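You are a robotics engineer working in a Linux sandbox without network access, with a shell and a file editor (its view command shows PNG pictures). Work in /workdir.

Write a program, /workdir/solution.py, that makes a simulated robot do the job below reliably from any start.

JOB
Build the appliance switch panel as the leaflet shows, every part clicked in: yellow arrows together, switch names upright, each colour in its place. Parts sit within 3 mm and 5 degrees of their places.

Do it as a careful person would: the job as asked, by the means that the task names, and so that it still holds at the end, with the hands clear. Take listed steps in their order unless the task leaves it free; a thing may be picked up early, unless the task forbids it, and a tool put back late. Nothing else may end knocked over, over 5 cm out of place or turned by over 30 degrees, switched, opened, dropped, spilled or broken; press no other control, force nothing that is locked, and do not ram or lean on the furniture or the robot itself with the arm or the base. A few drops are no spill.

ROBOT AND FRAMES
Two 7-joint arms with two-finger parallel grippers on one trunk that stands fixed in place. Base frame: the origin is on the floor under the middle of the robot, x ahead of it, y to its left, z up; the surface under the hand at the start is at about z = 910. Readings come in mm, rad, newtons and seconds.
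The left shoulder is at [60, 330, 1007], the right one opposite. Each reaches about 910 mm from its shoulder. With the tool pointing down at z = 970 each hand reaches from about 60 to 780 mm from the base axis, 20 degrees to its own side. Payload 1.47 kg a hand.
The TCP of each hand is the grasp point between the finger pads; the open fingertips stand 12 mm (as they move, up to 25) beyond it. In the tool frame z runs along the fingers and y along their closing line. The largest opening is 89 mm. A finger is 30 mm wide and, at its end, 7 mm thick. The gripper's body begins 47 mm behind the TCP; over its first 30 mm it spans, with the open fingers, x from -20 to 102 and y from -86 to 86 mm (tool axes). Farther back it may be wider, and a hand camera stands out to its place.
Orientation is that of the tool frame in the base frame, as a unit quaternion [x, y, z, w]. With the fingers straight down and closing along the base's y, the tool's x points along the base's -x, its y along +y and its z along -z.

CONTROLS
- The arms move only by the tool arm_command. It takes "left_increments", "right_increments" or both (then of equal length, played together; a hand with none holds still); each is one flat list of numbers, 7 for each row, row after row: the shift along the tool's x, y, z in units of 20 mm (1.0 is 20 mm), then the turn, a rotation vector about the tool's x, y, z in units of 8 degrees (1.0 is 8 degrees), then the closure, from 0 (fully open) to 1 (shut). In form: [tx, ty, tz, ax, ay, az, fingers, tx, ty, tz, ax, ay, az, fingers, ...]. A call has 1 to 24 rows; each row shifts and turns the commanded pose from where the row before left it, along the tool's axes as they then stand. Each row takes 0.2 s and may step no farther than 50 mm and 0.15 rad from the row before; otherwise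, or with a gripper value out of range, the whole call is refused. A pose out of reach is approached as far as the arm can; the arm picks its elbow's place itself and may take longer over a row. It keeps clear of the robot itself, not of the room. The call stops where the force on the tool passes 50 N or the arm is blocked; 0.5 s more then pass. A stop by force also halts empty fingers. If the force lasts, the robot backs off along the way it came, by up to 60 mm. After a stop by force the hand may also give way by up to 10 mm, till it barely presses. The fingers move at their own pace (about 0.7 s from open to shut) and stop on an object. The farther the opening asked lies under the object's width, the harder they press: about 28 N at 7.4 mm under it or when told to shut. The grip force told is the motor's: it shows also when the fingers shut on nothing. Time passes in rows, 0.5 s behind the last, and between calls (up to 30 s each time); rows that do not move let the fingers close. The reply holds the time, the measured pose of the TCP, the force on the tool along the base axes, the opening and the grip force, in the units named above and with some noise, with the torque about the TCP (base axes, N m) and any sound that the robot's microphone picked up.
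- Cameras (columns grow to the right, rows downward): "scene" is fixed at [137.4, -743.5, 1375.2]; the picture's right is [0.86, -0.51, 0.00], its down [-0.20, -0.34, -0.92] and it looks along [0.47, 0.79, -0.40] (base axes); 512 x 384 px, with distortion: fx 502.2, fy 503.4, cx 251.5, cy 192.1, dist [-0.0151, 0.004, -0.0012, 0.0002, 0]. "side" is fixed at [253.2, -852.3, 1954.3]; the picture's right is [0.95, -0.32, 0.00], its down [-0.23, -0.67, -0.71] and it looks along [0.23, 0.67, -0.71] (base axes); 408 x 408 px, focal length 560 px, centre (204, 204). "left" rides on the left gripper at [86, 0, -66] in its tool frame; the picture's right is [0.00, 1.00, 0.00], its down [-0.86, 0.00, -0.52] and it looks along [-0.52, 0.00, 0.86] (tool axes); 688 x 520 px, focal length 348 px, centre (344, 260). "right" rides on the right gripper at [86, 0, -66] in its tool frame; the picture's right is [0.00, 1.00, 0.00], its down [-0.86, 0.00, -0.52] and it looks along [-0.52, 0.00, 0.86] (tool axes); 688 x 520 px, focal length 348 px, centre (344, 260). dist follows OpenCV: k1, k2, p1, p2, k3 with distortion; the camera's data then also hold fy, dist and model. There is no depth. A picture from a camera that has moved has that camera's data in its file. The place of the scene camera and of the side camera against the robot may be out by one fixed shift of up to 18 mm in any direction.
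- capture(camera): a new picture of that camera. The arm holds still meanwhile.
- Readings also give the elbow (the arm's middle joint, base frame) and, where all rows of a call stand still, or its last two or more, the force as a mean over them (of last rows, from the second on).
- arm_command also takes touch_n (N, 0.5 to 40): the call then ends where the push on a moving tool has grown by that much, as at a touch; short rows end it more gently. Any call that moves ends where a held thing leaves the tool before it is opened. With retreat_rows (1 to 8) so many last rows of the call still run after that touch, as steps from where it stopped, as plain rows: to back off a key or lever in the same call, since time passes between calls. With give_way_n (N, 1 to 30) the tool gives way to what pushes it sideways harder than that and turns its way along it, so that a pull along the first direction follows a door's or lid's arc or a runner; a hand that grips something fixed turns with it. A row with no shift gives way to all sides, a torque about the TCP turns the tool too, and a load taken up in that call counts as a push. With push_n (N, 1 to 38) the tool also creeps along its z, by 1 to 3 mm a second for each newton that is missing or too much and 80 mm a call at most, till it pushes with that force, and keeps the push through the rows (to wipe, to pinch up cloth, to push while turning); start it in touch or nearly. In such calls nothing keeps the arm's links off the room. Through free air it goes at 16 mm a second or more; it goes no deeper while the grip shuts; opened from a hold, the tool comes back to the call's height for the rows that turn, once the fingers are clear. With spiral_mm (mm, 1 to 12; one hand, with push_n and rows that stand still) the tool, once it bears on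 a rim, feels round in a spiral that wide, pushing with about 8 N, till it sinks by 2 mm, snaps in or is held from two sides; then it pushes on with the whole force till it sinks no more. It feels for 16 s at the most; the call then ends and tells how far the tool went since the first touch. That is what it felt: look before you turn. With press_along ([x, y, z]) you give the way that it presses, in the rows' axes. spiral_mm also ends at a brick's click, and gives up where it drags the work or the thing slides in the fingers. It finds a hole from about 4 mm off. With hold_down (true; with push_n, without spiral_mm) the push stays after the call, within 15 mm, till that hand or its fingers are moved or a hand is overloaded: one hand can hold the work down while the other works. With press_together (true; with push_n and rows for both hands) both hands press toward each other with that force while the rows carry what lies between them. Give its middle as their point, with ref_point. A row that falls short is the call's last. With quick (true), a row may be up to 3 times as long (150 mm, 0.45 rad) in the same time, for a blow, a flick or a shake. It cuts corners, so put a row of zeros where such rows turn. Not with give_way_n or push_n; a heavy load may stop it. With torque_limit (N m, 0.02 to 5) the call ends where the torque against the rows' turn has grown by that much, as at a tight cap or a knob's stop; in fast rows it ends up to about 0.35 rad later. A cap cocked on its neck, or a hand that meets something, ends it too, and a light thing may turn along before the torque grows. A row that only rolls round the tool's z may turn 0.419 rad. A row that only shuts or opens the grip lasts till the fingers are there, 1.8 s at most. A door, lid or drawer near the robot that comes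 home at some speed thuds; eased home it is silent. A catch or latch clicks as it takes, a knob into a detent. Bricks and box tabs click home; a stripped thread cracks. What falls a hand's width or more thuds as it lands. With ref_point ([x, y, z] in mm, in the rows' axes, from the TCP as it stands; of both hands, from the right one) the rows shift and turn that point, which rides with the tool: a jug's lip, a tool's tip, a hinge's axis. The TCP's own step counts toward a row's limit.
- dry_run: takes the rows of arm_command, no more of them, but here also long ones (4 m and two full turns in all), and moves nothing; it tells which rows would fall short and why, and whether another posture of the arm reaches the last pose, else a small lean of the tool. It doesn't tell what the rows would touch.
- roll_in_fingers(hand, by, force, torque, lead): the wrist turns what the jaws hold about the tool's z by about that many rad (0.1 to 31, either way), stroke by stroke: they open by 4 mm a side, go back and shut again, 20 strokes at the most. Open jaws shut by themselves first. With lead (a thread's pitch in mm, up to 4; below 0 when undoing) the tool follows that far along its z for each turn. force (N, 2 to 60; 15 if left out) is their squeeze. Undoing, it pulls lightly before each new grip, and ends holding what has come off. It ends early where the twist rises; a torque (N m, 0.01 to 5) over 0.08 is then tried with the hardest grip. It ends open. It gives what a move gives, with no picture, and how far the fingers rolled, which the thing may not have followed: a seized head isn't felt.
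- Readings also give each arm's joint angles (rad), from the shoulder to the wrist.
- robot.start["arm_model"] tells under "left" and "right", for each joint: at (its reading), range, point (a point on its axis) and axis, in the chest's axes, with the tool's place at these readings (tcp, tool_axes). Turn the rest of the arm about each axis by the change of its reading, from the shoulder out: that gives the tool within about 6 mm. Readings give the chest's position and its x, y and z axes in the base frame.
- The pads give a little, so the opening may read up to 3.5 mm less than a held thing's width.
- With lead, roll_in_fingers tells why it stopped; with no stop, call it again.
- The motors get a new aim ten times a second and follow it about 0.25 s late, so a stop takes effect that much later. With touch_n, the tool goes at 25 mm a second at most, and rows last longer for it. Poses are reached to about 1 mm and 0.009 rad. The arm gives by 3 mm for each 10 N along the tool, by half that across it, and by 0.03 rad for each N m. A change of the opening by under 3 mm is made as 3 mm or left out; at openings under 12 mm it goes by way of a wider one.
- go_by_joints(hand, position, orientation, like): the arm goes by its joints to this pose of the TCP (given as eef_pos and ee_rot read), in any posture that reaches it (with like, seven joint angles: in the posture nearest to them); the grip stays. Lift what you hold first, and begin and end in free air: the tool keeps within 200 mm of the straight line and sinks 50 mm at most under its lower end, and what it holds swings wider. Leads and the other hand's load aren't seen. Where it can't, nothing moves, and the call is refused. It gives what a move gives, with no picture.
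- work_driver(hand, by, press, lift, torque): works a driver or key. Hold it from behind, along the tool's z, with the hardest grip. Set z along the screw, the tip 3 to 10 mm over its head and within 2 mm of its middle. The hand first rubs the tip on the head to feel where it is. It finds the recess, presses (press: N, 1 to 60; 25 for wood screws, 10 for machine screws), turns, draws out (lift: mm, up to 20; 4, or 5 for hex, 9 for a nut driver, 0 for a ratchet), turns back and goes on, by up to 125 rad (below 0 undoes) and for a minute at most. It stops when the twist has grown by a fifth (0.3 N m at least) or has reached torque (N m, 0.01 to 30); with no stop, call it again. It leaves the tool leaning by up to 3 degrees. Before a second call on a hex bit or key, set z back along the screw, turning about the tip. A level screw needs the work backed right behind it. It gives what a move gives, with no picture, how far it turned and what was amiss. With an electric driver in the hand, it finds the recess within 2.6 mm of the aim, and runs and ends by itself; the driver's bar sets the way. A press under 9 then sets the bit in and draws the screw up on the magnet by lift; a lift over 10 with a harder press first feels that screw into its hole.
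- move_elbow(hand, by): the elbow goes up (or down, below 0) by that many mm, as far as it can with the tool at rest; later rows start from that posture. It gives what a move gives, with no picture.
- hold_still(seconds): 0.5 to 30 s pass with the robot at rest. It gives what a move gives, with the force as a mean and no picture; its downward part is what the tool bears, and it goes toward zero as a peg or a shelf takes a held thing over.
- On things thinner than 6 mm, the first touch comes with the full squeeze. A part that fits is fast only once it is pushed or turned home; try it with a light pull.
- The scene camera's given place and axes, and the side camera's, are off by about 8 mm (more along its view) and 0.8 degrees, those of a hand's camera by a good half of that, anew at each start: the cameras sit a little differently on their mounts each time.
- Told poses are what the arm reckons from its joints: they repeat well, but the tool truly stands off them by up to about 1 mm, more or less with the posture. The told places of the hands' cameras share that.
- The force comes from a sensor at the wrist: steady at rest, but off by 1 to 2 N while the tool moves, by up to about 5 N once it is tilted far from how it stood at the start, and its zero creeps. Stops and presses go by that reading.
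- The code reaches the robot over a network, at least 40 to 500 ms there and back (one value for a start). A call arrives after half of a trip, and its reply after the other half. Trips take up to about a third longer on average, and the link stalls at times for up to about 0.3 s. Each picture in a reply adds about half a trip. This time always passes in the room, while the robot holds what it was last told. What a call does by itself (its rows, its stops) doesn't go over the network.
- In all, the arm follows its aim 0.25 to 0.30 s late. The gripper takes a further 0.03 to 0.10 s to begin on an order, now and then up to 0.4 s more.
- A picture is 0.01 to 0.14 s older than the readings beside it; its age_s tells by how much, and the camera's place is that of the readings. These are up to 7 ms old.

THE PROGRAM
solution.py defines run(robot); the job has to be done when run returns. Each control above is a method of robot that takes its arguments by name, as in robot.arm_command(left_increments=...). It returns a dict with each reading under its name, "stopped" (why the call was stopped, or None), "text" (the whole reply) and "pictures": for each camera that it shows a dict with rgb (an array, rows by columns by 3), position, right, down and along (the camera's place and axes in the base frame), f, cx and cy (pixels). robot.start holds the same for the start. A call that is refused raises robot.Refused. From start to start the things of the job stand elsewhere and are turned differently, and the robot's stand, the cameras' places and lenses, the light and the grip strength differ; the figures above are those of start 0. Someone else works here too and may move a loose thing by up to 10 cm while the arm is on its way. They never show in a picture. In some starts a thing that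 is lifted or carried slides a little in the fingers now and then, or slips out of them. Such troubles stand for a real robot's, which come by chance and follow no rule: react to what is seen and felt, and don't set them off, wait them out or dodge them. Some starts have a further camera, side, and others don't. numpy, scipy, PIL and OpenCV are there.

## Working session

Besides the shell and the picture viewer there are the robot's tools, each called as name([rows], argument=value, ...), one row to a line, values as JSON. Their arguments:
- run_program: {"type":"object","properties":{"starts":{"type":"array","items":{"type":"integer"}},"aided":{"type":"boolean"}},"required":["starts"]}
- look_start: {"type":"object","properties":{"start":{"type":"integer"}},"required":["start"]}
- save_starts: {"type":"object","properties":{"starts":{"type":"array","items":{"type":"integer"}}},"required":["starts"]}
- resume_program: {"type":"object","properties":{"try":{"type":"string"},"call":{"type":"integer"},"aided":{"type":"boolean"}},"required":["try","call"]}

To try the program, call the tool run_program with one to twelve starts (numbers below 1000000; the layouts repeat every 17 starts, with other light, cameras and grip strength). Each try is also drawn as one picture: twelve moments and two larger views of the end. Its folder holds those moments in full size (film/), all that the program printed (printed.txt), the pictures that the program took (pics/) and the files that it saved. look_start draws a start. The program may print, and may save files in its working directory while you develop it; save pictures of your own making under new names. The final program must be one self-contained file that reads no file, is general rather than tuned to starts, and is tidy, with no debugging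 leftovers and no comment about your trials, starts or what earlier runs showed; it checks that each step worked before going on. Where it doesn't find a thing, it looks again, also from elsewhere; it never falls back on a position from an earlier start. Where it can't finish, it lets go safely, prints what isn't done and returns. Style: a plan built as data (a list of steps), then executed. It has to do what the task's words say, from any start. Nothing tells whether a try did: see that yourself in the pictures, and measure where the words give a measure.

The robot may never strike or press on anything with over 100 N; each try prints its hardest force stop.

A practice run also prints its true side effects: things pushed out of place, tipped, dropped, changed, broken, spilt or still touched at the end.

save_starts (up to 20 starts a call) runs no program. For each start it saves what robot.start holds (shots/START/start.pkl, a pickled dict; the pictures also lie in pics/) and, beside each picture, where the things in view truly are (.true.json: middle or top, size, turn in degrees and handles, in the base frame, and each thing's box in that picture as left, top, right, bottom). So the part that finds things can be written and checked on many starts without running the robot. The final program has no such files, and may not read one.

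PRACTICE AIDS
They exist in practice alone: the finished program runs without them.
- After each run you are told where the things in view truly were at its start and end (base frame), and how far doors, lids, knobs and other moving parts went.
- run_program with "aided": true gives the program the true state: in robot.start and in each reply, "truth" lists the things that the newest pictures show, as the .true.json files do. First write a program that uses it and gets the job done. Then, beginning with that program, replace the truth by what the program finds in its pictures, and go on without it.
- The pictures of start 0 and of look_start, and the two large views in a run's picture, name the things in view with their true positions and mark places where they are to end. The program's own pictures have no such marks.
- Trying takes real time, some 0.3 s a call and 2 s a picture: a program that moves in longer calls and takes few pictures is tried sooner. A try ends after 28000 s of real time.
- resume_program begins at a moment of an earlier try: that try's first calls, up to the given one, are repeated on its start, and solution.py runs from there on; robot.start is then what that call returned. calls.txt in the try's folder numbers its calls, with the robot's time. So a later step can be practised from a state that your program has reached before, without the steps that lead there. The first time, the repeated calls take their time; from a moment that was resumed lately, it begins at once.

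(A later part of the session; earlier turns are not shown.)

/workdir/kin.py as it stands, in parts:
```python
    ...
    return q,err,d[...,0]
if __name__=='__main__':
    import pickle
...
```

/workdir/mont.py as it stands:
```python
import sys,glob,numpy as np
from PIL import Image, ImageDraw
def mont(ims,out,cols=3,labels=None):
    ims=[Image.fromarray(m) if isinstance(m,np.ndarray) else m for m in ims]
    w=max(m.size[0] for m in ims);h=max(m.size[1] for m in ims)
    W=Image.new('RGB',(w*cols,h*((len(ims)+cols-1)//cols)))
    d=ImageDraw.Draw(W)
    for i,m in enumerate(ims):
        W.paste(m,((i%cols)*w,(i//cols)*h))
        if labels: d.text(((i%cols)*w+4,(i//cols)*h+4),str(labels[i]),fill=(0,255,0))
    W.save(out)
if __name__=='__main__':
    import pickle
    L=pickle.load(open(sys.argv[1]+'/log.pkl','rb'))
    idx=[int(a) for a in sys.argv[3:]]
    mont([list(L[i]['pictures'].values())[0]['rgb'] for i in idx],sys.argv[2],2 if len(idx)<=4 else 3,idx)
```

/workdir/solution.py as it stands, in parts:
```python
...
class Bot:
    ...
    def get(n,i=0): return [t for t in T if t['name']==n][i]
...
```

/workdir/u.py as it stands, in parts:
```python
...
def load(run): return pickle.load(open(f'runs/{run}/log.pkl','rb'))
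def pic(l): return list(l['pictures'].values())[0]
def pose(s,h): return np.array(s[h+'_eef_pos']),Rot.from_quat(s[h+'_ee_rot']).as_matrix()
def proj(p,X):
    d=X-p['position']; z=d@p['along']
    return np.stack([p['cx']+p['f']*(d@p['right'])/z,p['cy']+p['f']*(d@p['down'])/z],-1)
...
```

View /workdir/v/a.png

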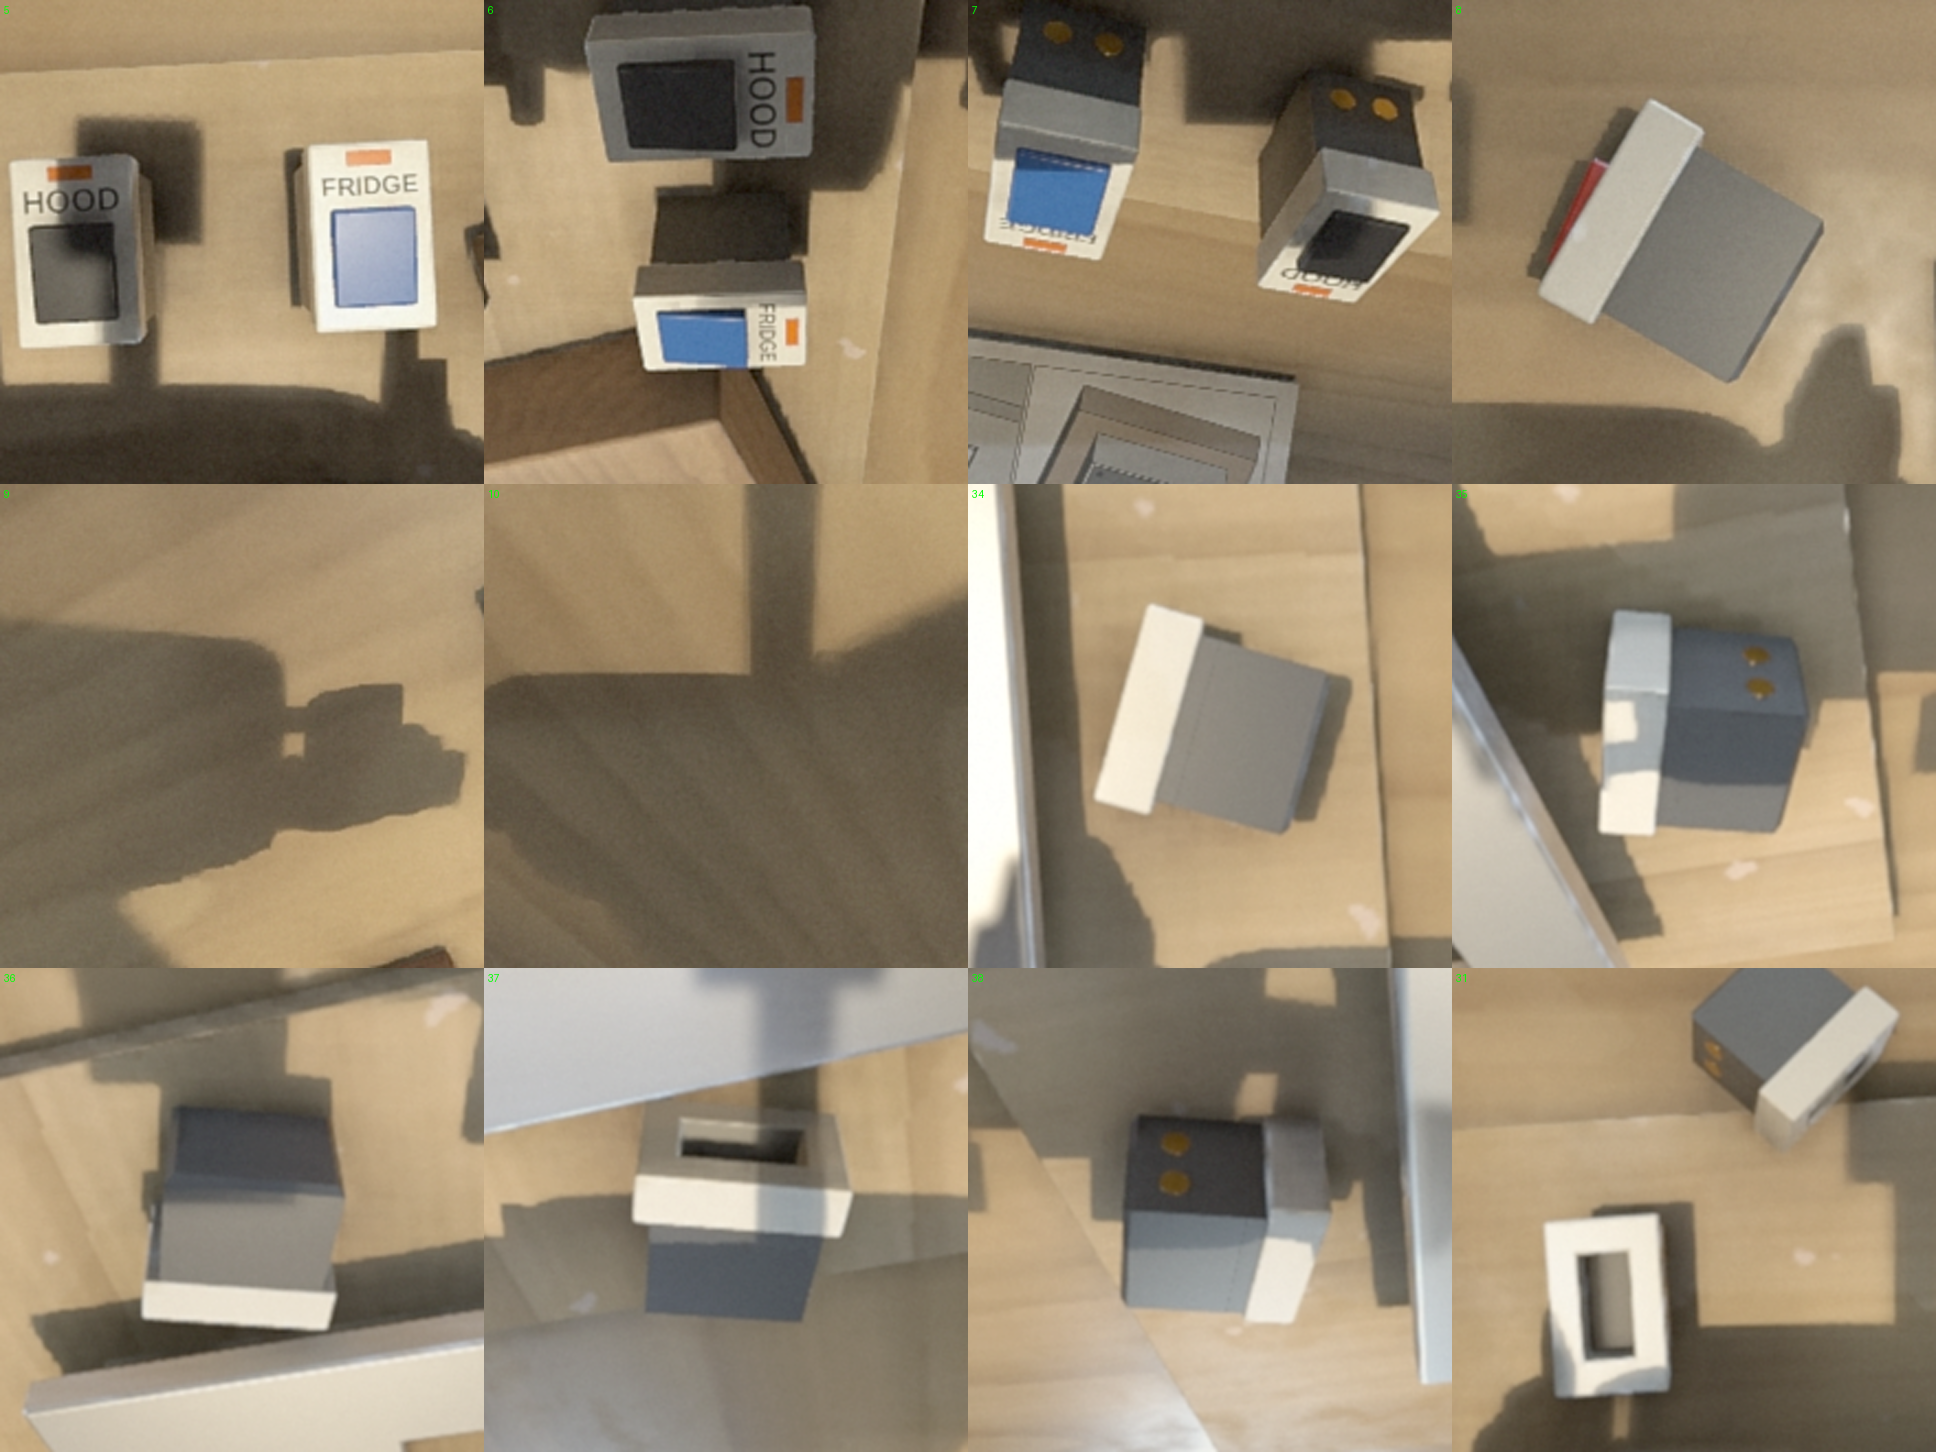

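View /workdir/v/b.png

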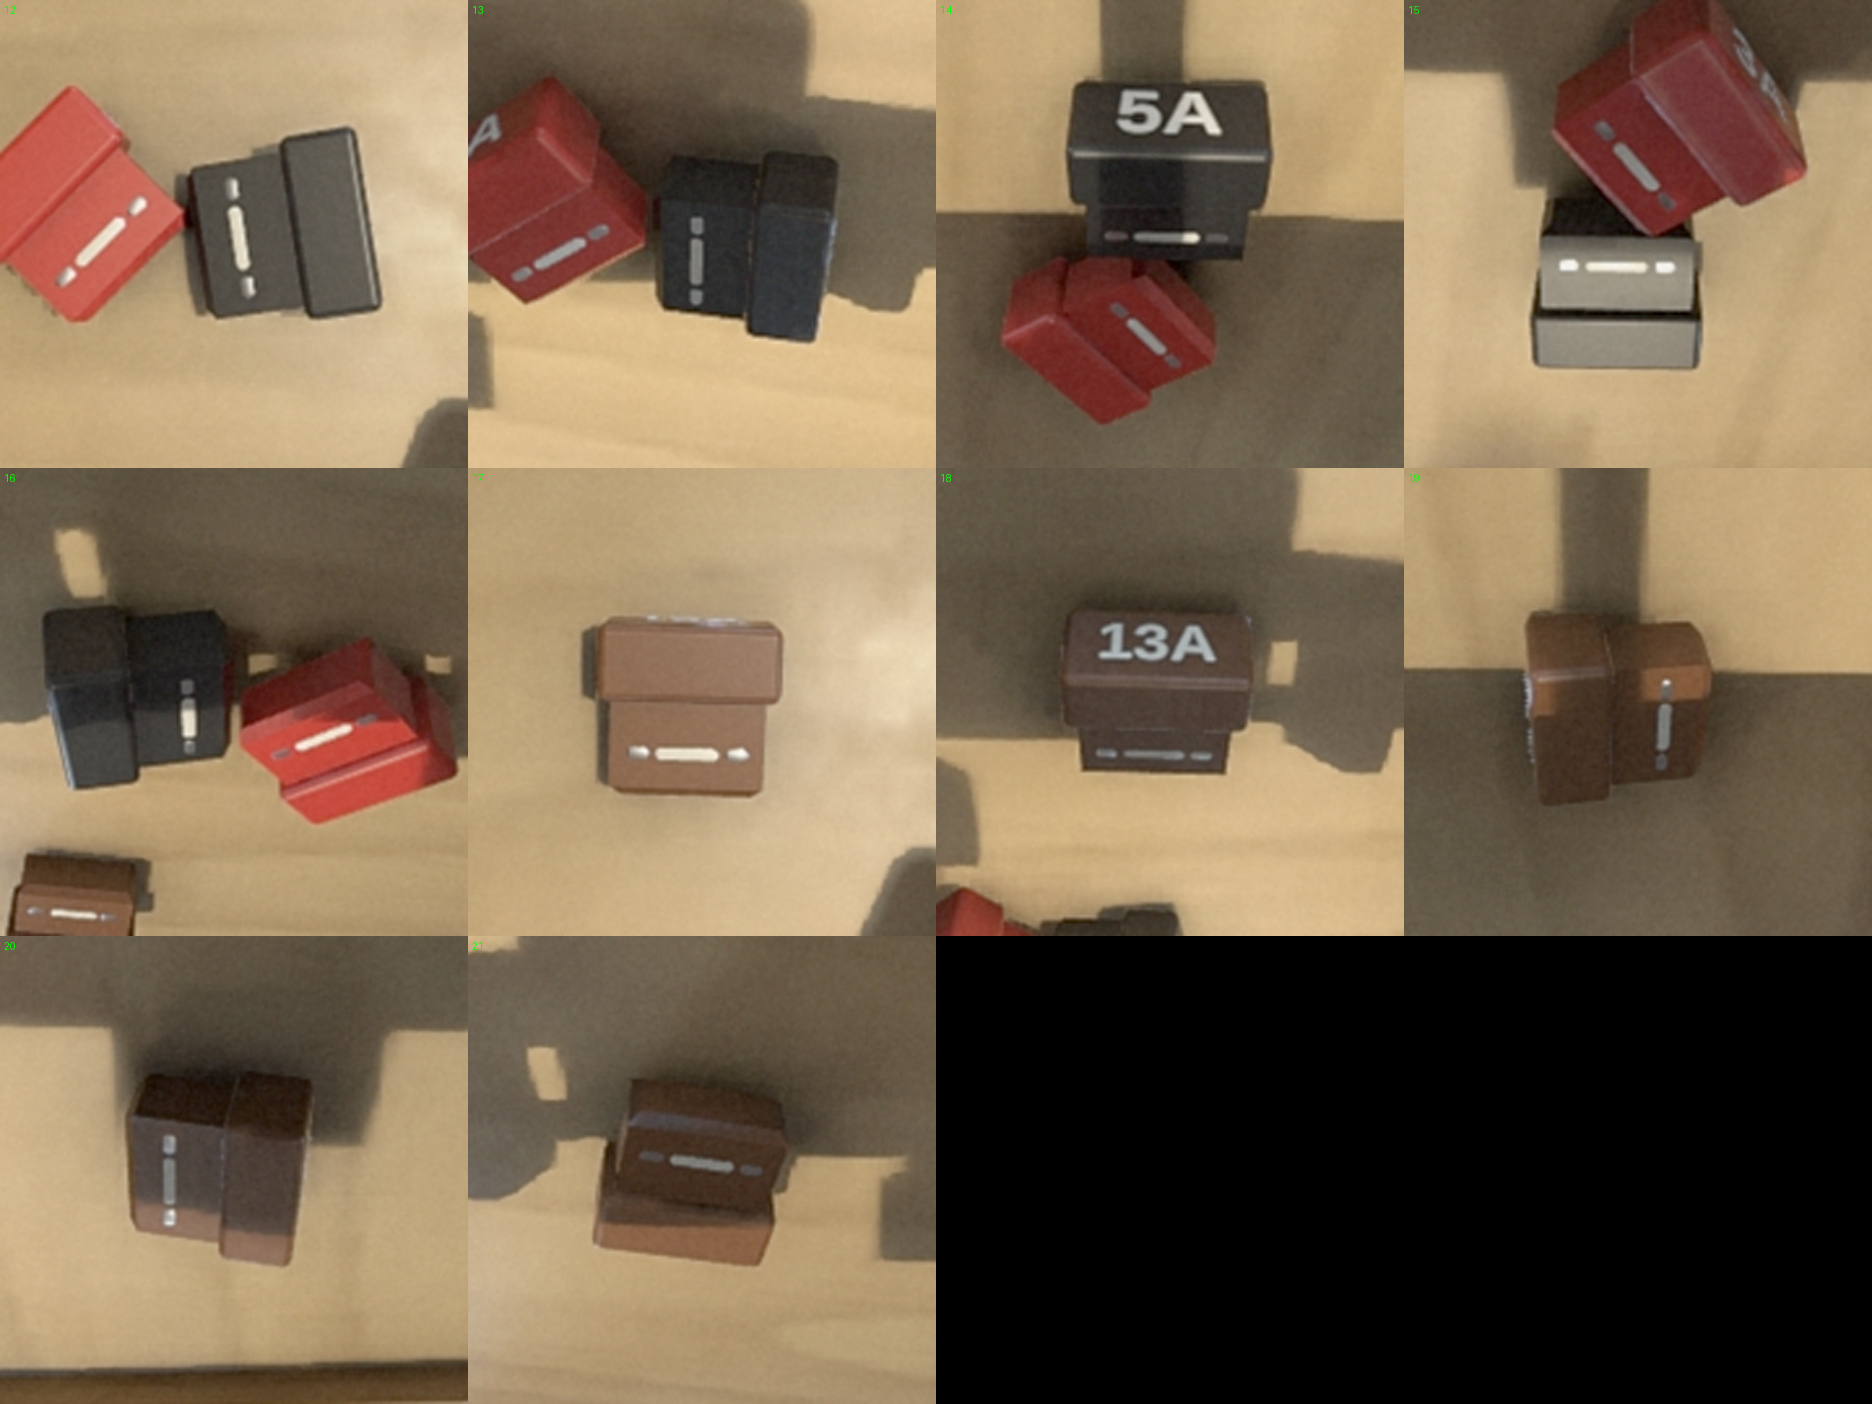

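```bash
cd /workdir; python3 mont.py runs/007_start8 v/a.png 22 23 24 25 26 27 28 29 30;  python3 mont.py runs/007_start8 v/b.png 0 1 2 4
```

```text
(no output)
```

View /workdir/v/a.png

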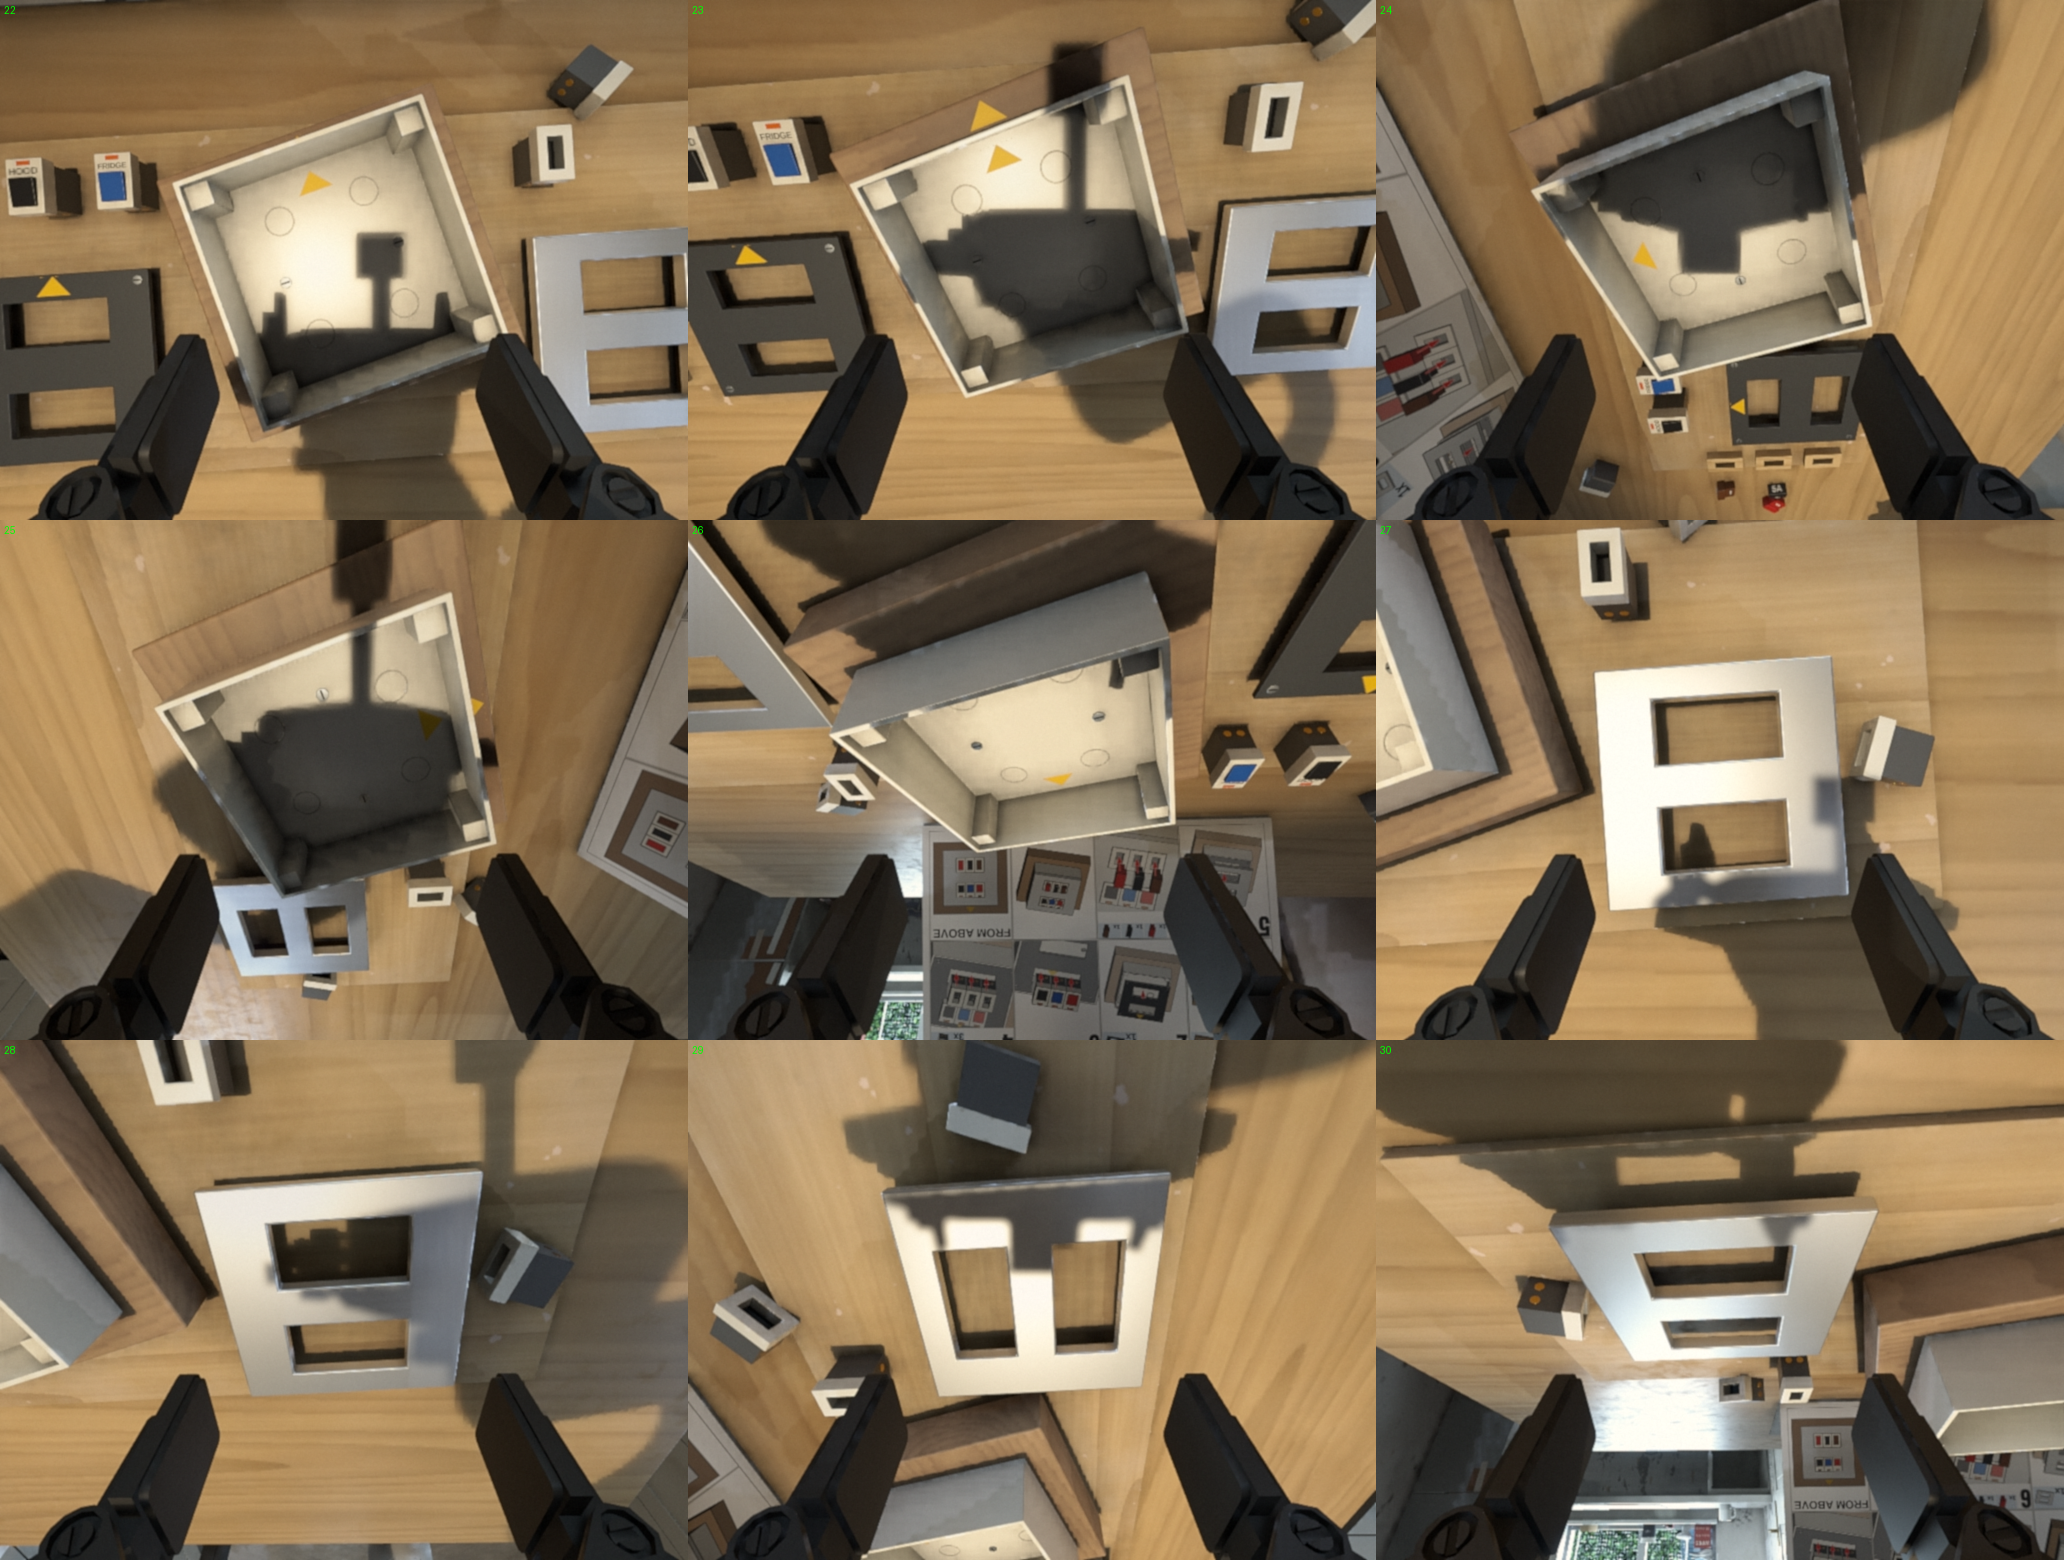

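View /workdir/v/b.png

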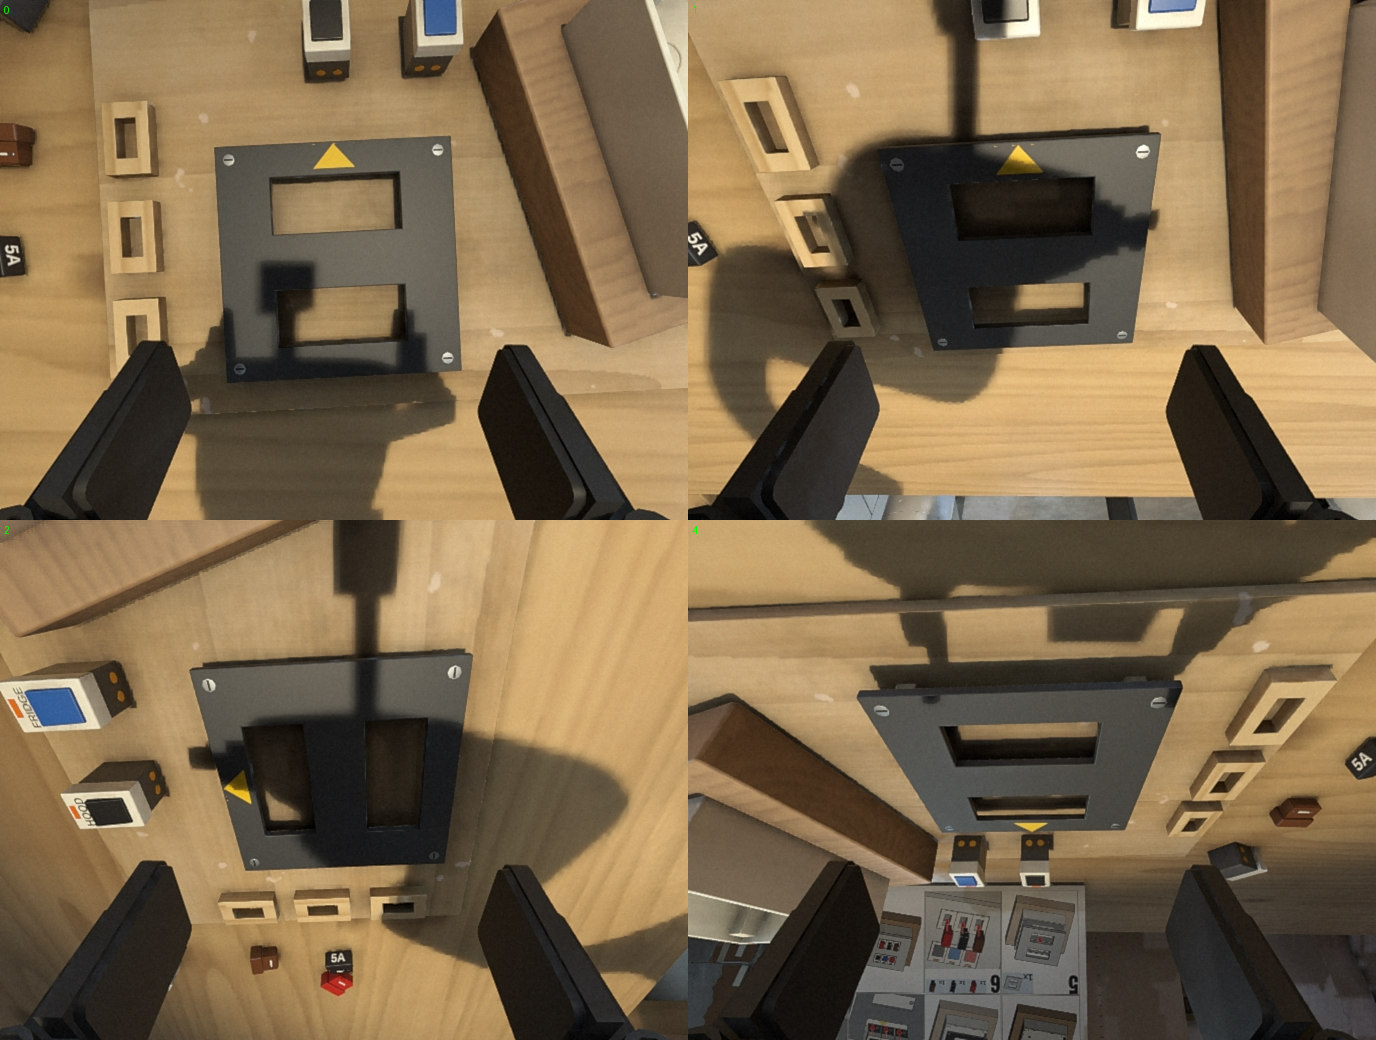

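```bash
cd /workdir; cat > geo.py <<'E'
"""dimension study: edge fit with free parameters"""
from u import *
from scipy.optimize import least_squares
def rv(v): return Rot.from_rotvec(v).as_matrix()
class V:
    def __init__(s,l):
        s.hand=list(l['pictures'])[0]; p=pic(l); s.rgb=p['rgb']; s.im=cv2.GaussianBlur(p['rgb'].astype('f4'),(0,0),.6)
        s.p0=np.array(p['position']); s.A0=Rot.from_matrix(np.array([p['right'],p['down'],p['along']]).T).as_matrix(); s.f=p['f']; s.c=np.array([p['cx'],p['cy']])-.5
        s.state=l['state']
    def cam(s,c): return s.p0+s.A0@c[:3], s.A0@rv(c[3:6]/300)
    def proj(s,X,c):
        p,A=s.cam(c); Y=(X-p)@A; return s.c+s.f*Y[...,:2]/Y[...,2:]
def hits(P,Q,boxes):
    # segment P->Q hits any box (lo,hi)
    d=Q-P; d=np.where(np.abs(d)<1e-9,1e-9,d)
    t0=(boxes[None,:,0]-P[:,None])/d[:,None]; t1=(boxes[None,:,1]-P[:,None])/d[:,None]
    a=np.minimum(t0,t1).max(-1); b=np.maximum(t0,t1).min(-1)
    return ((a<b)&(b>0)&(a<1)).any(1)
def rectedges(x0,x1,y0,y1,z): return [((x0,y0,z),(x1,y0,z)),((x1,y0,z),(x1,y1,z)),((x1,y1,z),(x0,y1,z)),((x0,y1,z),(x0,y0,z))]
def vert(x,y,z0,z1): return [((a*x,b*y,z0),(a*x,b*y,z1)) for a in(-1,1) for b in (-1,1)]
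def box(x,y,z0,z1,cx=0,cy=0): return [(cx-x,cy-y,z0),(cx+x,cy+y,z1)]
def samples(edges,n):
    E=np.array(edges,float); t=(np.arange(n)+1)/(n+1)
    P=E[:,None,0]+(E[:,None,1]-E[:,None,0])*t[None,:,None]
    T=np.repeat((E[:,1]-E[:,0])[:,None],n,1); T=T/np.linalg.norm(T,axis=-1,keepdims=True)
    return P.reshape(-1,3),T.reshape(-1,3)
def frame_m(d):
    e=rectedges(-d['a'],d['a'],-d['b'],d['b'],0)
    for s in(-1,1): e+=rectedges(-d['wx'],d['wx'],s*d['wc']-d['wy'],s*d['wc']+d['wy'],0)
    return e,[box(1,1,-5,-1)]
def box_m(d):
    e=rectedges(-d['a'],d['a'],-d['b'],d['b'],0)+rectedges(-d['ia'],d['ia'],-d['ib'],d['ib'],0)+rectedges(-d['X'],d['X'],-d['Y'],d['Y'],-d['h'])
    for s in(-1,1):
        for t in (-1,1):
            e+=[((s*d['p'],t*d['p'],-d['ph']),(s*d['p'],t*d['ib'],-d['ph'])),((s*d['p'],t*d['p'],-d['ph']),(s*d['ia'],t*d['p'],-d['ph']))]
    w=(d['a']-d['ia'])/2
    return e,[box(w,d['b'],-d['h'],0,s*(d['a']-w)) for s in(-1,1)]+[box(d['a'],w,-d['h'],0,0,s*(d['b']-w)) for s in(-1,1)]
def mod_m(d):
    x,y,h,bx,by,H=[d[k] for k in('x','y','h','bx','by','H')]
    e=rectedges(-x,x,-y,y,0)+rectedges(-x,x,-y,y,-h)+vert(x,y,0,-h)+vert(bx,by,-h,-H)+rectedges(-bx,bx,-by,by,-H)
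    if 'sx' in d: e+=rectedges(-d['sx'],d['sx'],-d['sy'],d['sy'],0)
    if 'rx' in d:
        c=[(-d['rx'],d['r0'],d['z0']),(d['rx'],d['r0'],d['z0']),(d['rx'],d['r1'],d['z1']),(-d['rx'],d['r1'],d['z1'])]
        e+=[(c[i],c[i-1]) for i in range(4)]
    return e,[box(x,y,-h,0),box(bx,by,-H,-h)]
def search(v,uv,n,r):
    s=np.arange(-r-1,r+1.01,.5); t=np.stack([-n[:,1],n[:,0]],1)
    pr=0
    for k in(-1.5,0,1.5):
        m=(uv[:,None]+n[:,None]*s[None,:,None]+k*t[:,None]).astype('f4'); pr=pr+cv2.remap(v.im,m[...,0],m[...,1],cv2.INTER_LINEAR)/3
    g=np.linalg.norm(pr[:,2:]-pr[:,:-2],axis=-1); s=s[1:-1]
    pk=(g[:,1:-1]>=g[:,2:])&(g[:,1:-1]>g[:,:-2])
    sc=pk*np.minimum(g[:,1:-1],25)*np.exp(-.5*(s[1:-1]/(r/2))**2)
    j=sc.argmax(1)+1;i=np.arange(len(j)); a,b,c=g[i,j-1],g[i,j],g[i,j+1]
    return s[j]+.5*np.clip(.5*(a-c)/np.minimum(a-2*b+c,-1e-6),-1,1), (sc.max(1)>2.5)
def fingermask(uv):
    ok=(uv[:,0]>5)&(uv[:,0]<683)&(uv[:,1]>5)&(uv[:,1]<515)
    return ok&~((uv[:,1]>325)&(np.abs(uv[:,0]-344)>115))
def fit(objs,cams,dims,free,radii,freecam=True,n=10):
    for r in radii:
        cor=[]
        for k,o in enumerate(objs):
            e,b=o['m'](dims[o['d']]); P,T=samples(e,n); b=np.array(b,float); b[:,0]+=.15; b[:,1]-=.15
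            for v in o['views']:
                c=cams[v.hand]; X=P@o['R'].T+o['p']; uv=v.proj(X,c); t=v.proj(X+T@o['R'].T*.1,c)-uv
                nn=np.stack([t[:,1],-t[:,0]],1); nn/=np.linalg.norm(nn,axis=1,keepdims=True)
                ok=~hits(P,np.tile((v.cam(c)[0]-o['p'])@o['R'],(len(P),1)),b)&fingermask(uv)&(X[:,2]>o.get('zmin',0))
                off,good=search(v,uv,nn,r); ok&=good
                cor.append((k,v,ok,nn[ok],(uv+nn*off[:,None])[ok]))
        hs=list(cams) if freecam else []
        def unpack(x):
            C=dict(cams); i=0
            for h in hs: C[h]=cams[h]+x[i:i+6]; i+=6
            O=[]
            for o in objs: O.append((rv(x[i+3:i+6]/50)@o['R'],o['p']+x[i:i+3])); i+=6
            D={k:dict(v) for k,v in dims.items()}
            for a,b in free: D[a][b]+=x[i]; i+=1
            return C,O,D
        def res(x):
            C,O,D=unpack(x); Ps=[samples(o['m'](D[o['d']])[0],n)[0]@R.T+p for o,(R,p) in zip(objs,O)]
            return np.concatenate([((v.proj(Ps[k][ok],C[v.hand])-q)*nn).sum(1) for k,v,ok,nn,q in cor]+[x*.03])
        s=least_squares(res,np.zeros(6*len(hs)+6*len(objs)+len(free)),loss='cauchy',f_scale=max(.5,r/6),max_nfev=12)
        C,O,D=unpack(s.x); cams.update(C); dims.update(D)
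        for o,(R,p) in zip(objs,O): o['R'],o['p']=R,p
        print(r,'med',np.median(np.abs(s.fun)).round(2),len(s.fun))
    return cor
def draw(o,v,cams,dims,r=None,s=3):
    e,b=o['m'](dims[o['d']]); P,T=samples(e,25); b=np.array(b,float); b[:,0]+=.15; b[:,1]-=.15; c=cams[v.hand]
    ok=~hits(P,np.tile((v.cam(c)[0]-o['p'])@o['R'],(len(P),1)),b); uv=v.proj(P@o['R'].T+o['p'],c)[ok]
    lo=np.maximum(uv.min(0)-10,0).astype(int); hi=(uv.max(0)+10).astype(int)
    im=v.rgb[lo[1]:hi[1],lo[0]:hi[0]]; s=480/max(im.shape[:2]); im=cv2.resize((255*(im/255)**.7).astype('u1'),None,fx=s,fy=s,interpolation=cv2.INTER_CUBIC)
    for q in (uv-lo+.5)*s-.5: cv2.circle(im,(int(q[0]*8),int(q[1]*8)),6,(0,255,0),-1,cv2.LINE_AA,3)
    return im
def Z(d): return rv([0,0,np.radians(d)])
if __name__=='__main__':
    L=load('007_start8'); Vs=[V(l) for l in L]
    cams={'left':np.zeros(6),'right':np.zeros(6)}
    dims={'frame':dict(a=69,b=69,wx=37.5,wy=17,wc=32),'plate':dict(a=73,b=73,wx=38.5,wy=20,wc=32),'box':dict(a=73,b=73,ia=70,ib=70,X=100,Y=95,h=45,p=58,ph=5)}
    objs=[dict(m=frame_m,d='frame',R=Z(-86),p=np.array([520,178,938.]),views=Vs[0:5]),
          dict(m=frame_m,d='plate',R=Z(-86),p=np.array([548,-246,943.]),views=Vs[27:31]),
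          dict(m=box_m,d='box',R=Z(-70),p=np.array([598,-30,1004.]),views=Vs[22:27])]
    fit(objs[:2],cams,dims,[],[16,12,10,8,6,4])
    fit(objs[2:],cams,dims,[],[6,4],freecam=False)
    free=[(a,b) for a in dims for b in dims[a]]
    fit(objs,cams,dims,free,[5,4,3,3,2])
    print(cams); 
    for k in dims: print(k,{a:round(float(b),2) for a,b in dims[k].items()})
    for o in objs: print(o['p'],Rot.from_matrix(o['R']).as_euler('xyz',degrees=True))
    pickle.dump(cams,open('cams8.pkl','wb'))
    mont([draw(o,v,cams,dims) for o in objs for v in o['views'][:4]],'v/a.png',4)
E
python3 geo.py
```

```text
16 med 0.89 1090
12 med 0.78 1097
10 med 0.79 1097
8 med 0.75 1097
6 med 0.7 1097
4 med 0.63 1091
6 med 1.23 811
4 med 0.95 742
5 med 0.4 1894
4 med 0.32 2012
3 med 0.3 2011
3 med 0.3 2009
2 med 0.29 1983
{'left': array([ 2.51, -2.77,  7.95, -3.88,  1.06, -1.91]), 'right': array([-2.77, -1.04,  9.79,  0.02,  3.44,  0.52])}
frame {'a': 69.56, 'b': 69.62, 'wx': 38.45, 'wy': 16.9, 'wc': 33.46}
plate {'a': 67.01, 'b': 67.71, 'wx': 36.27, 'wy': 19.26, 'wc': 30.75}
box {'a': 67.73, 'b': 67.71, 'ia': 65.11, 'ib': 64.91, 'X': 92.99, 'Y': 88.2, 'h': 42.49, 'p': 51.99, 'ph': 4.58}
[520.02 178.14 937.89] [  0.16   0.16 -86.83]
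[ 548.25 -246.4   942.66] [ -0.05   0.34 -86.24]
[ 597.89  -29.27 1003.12] [ -0.13  -0.19 -70.19]
```

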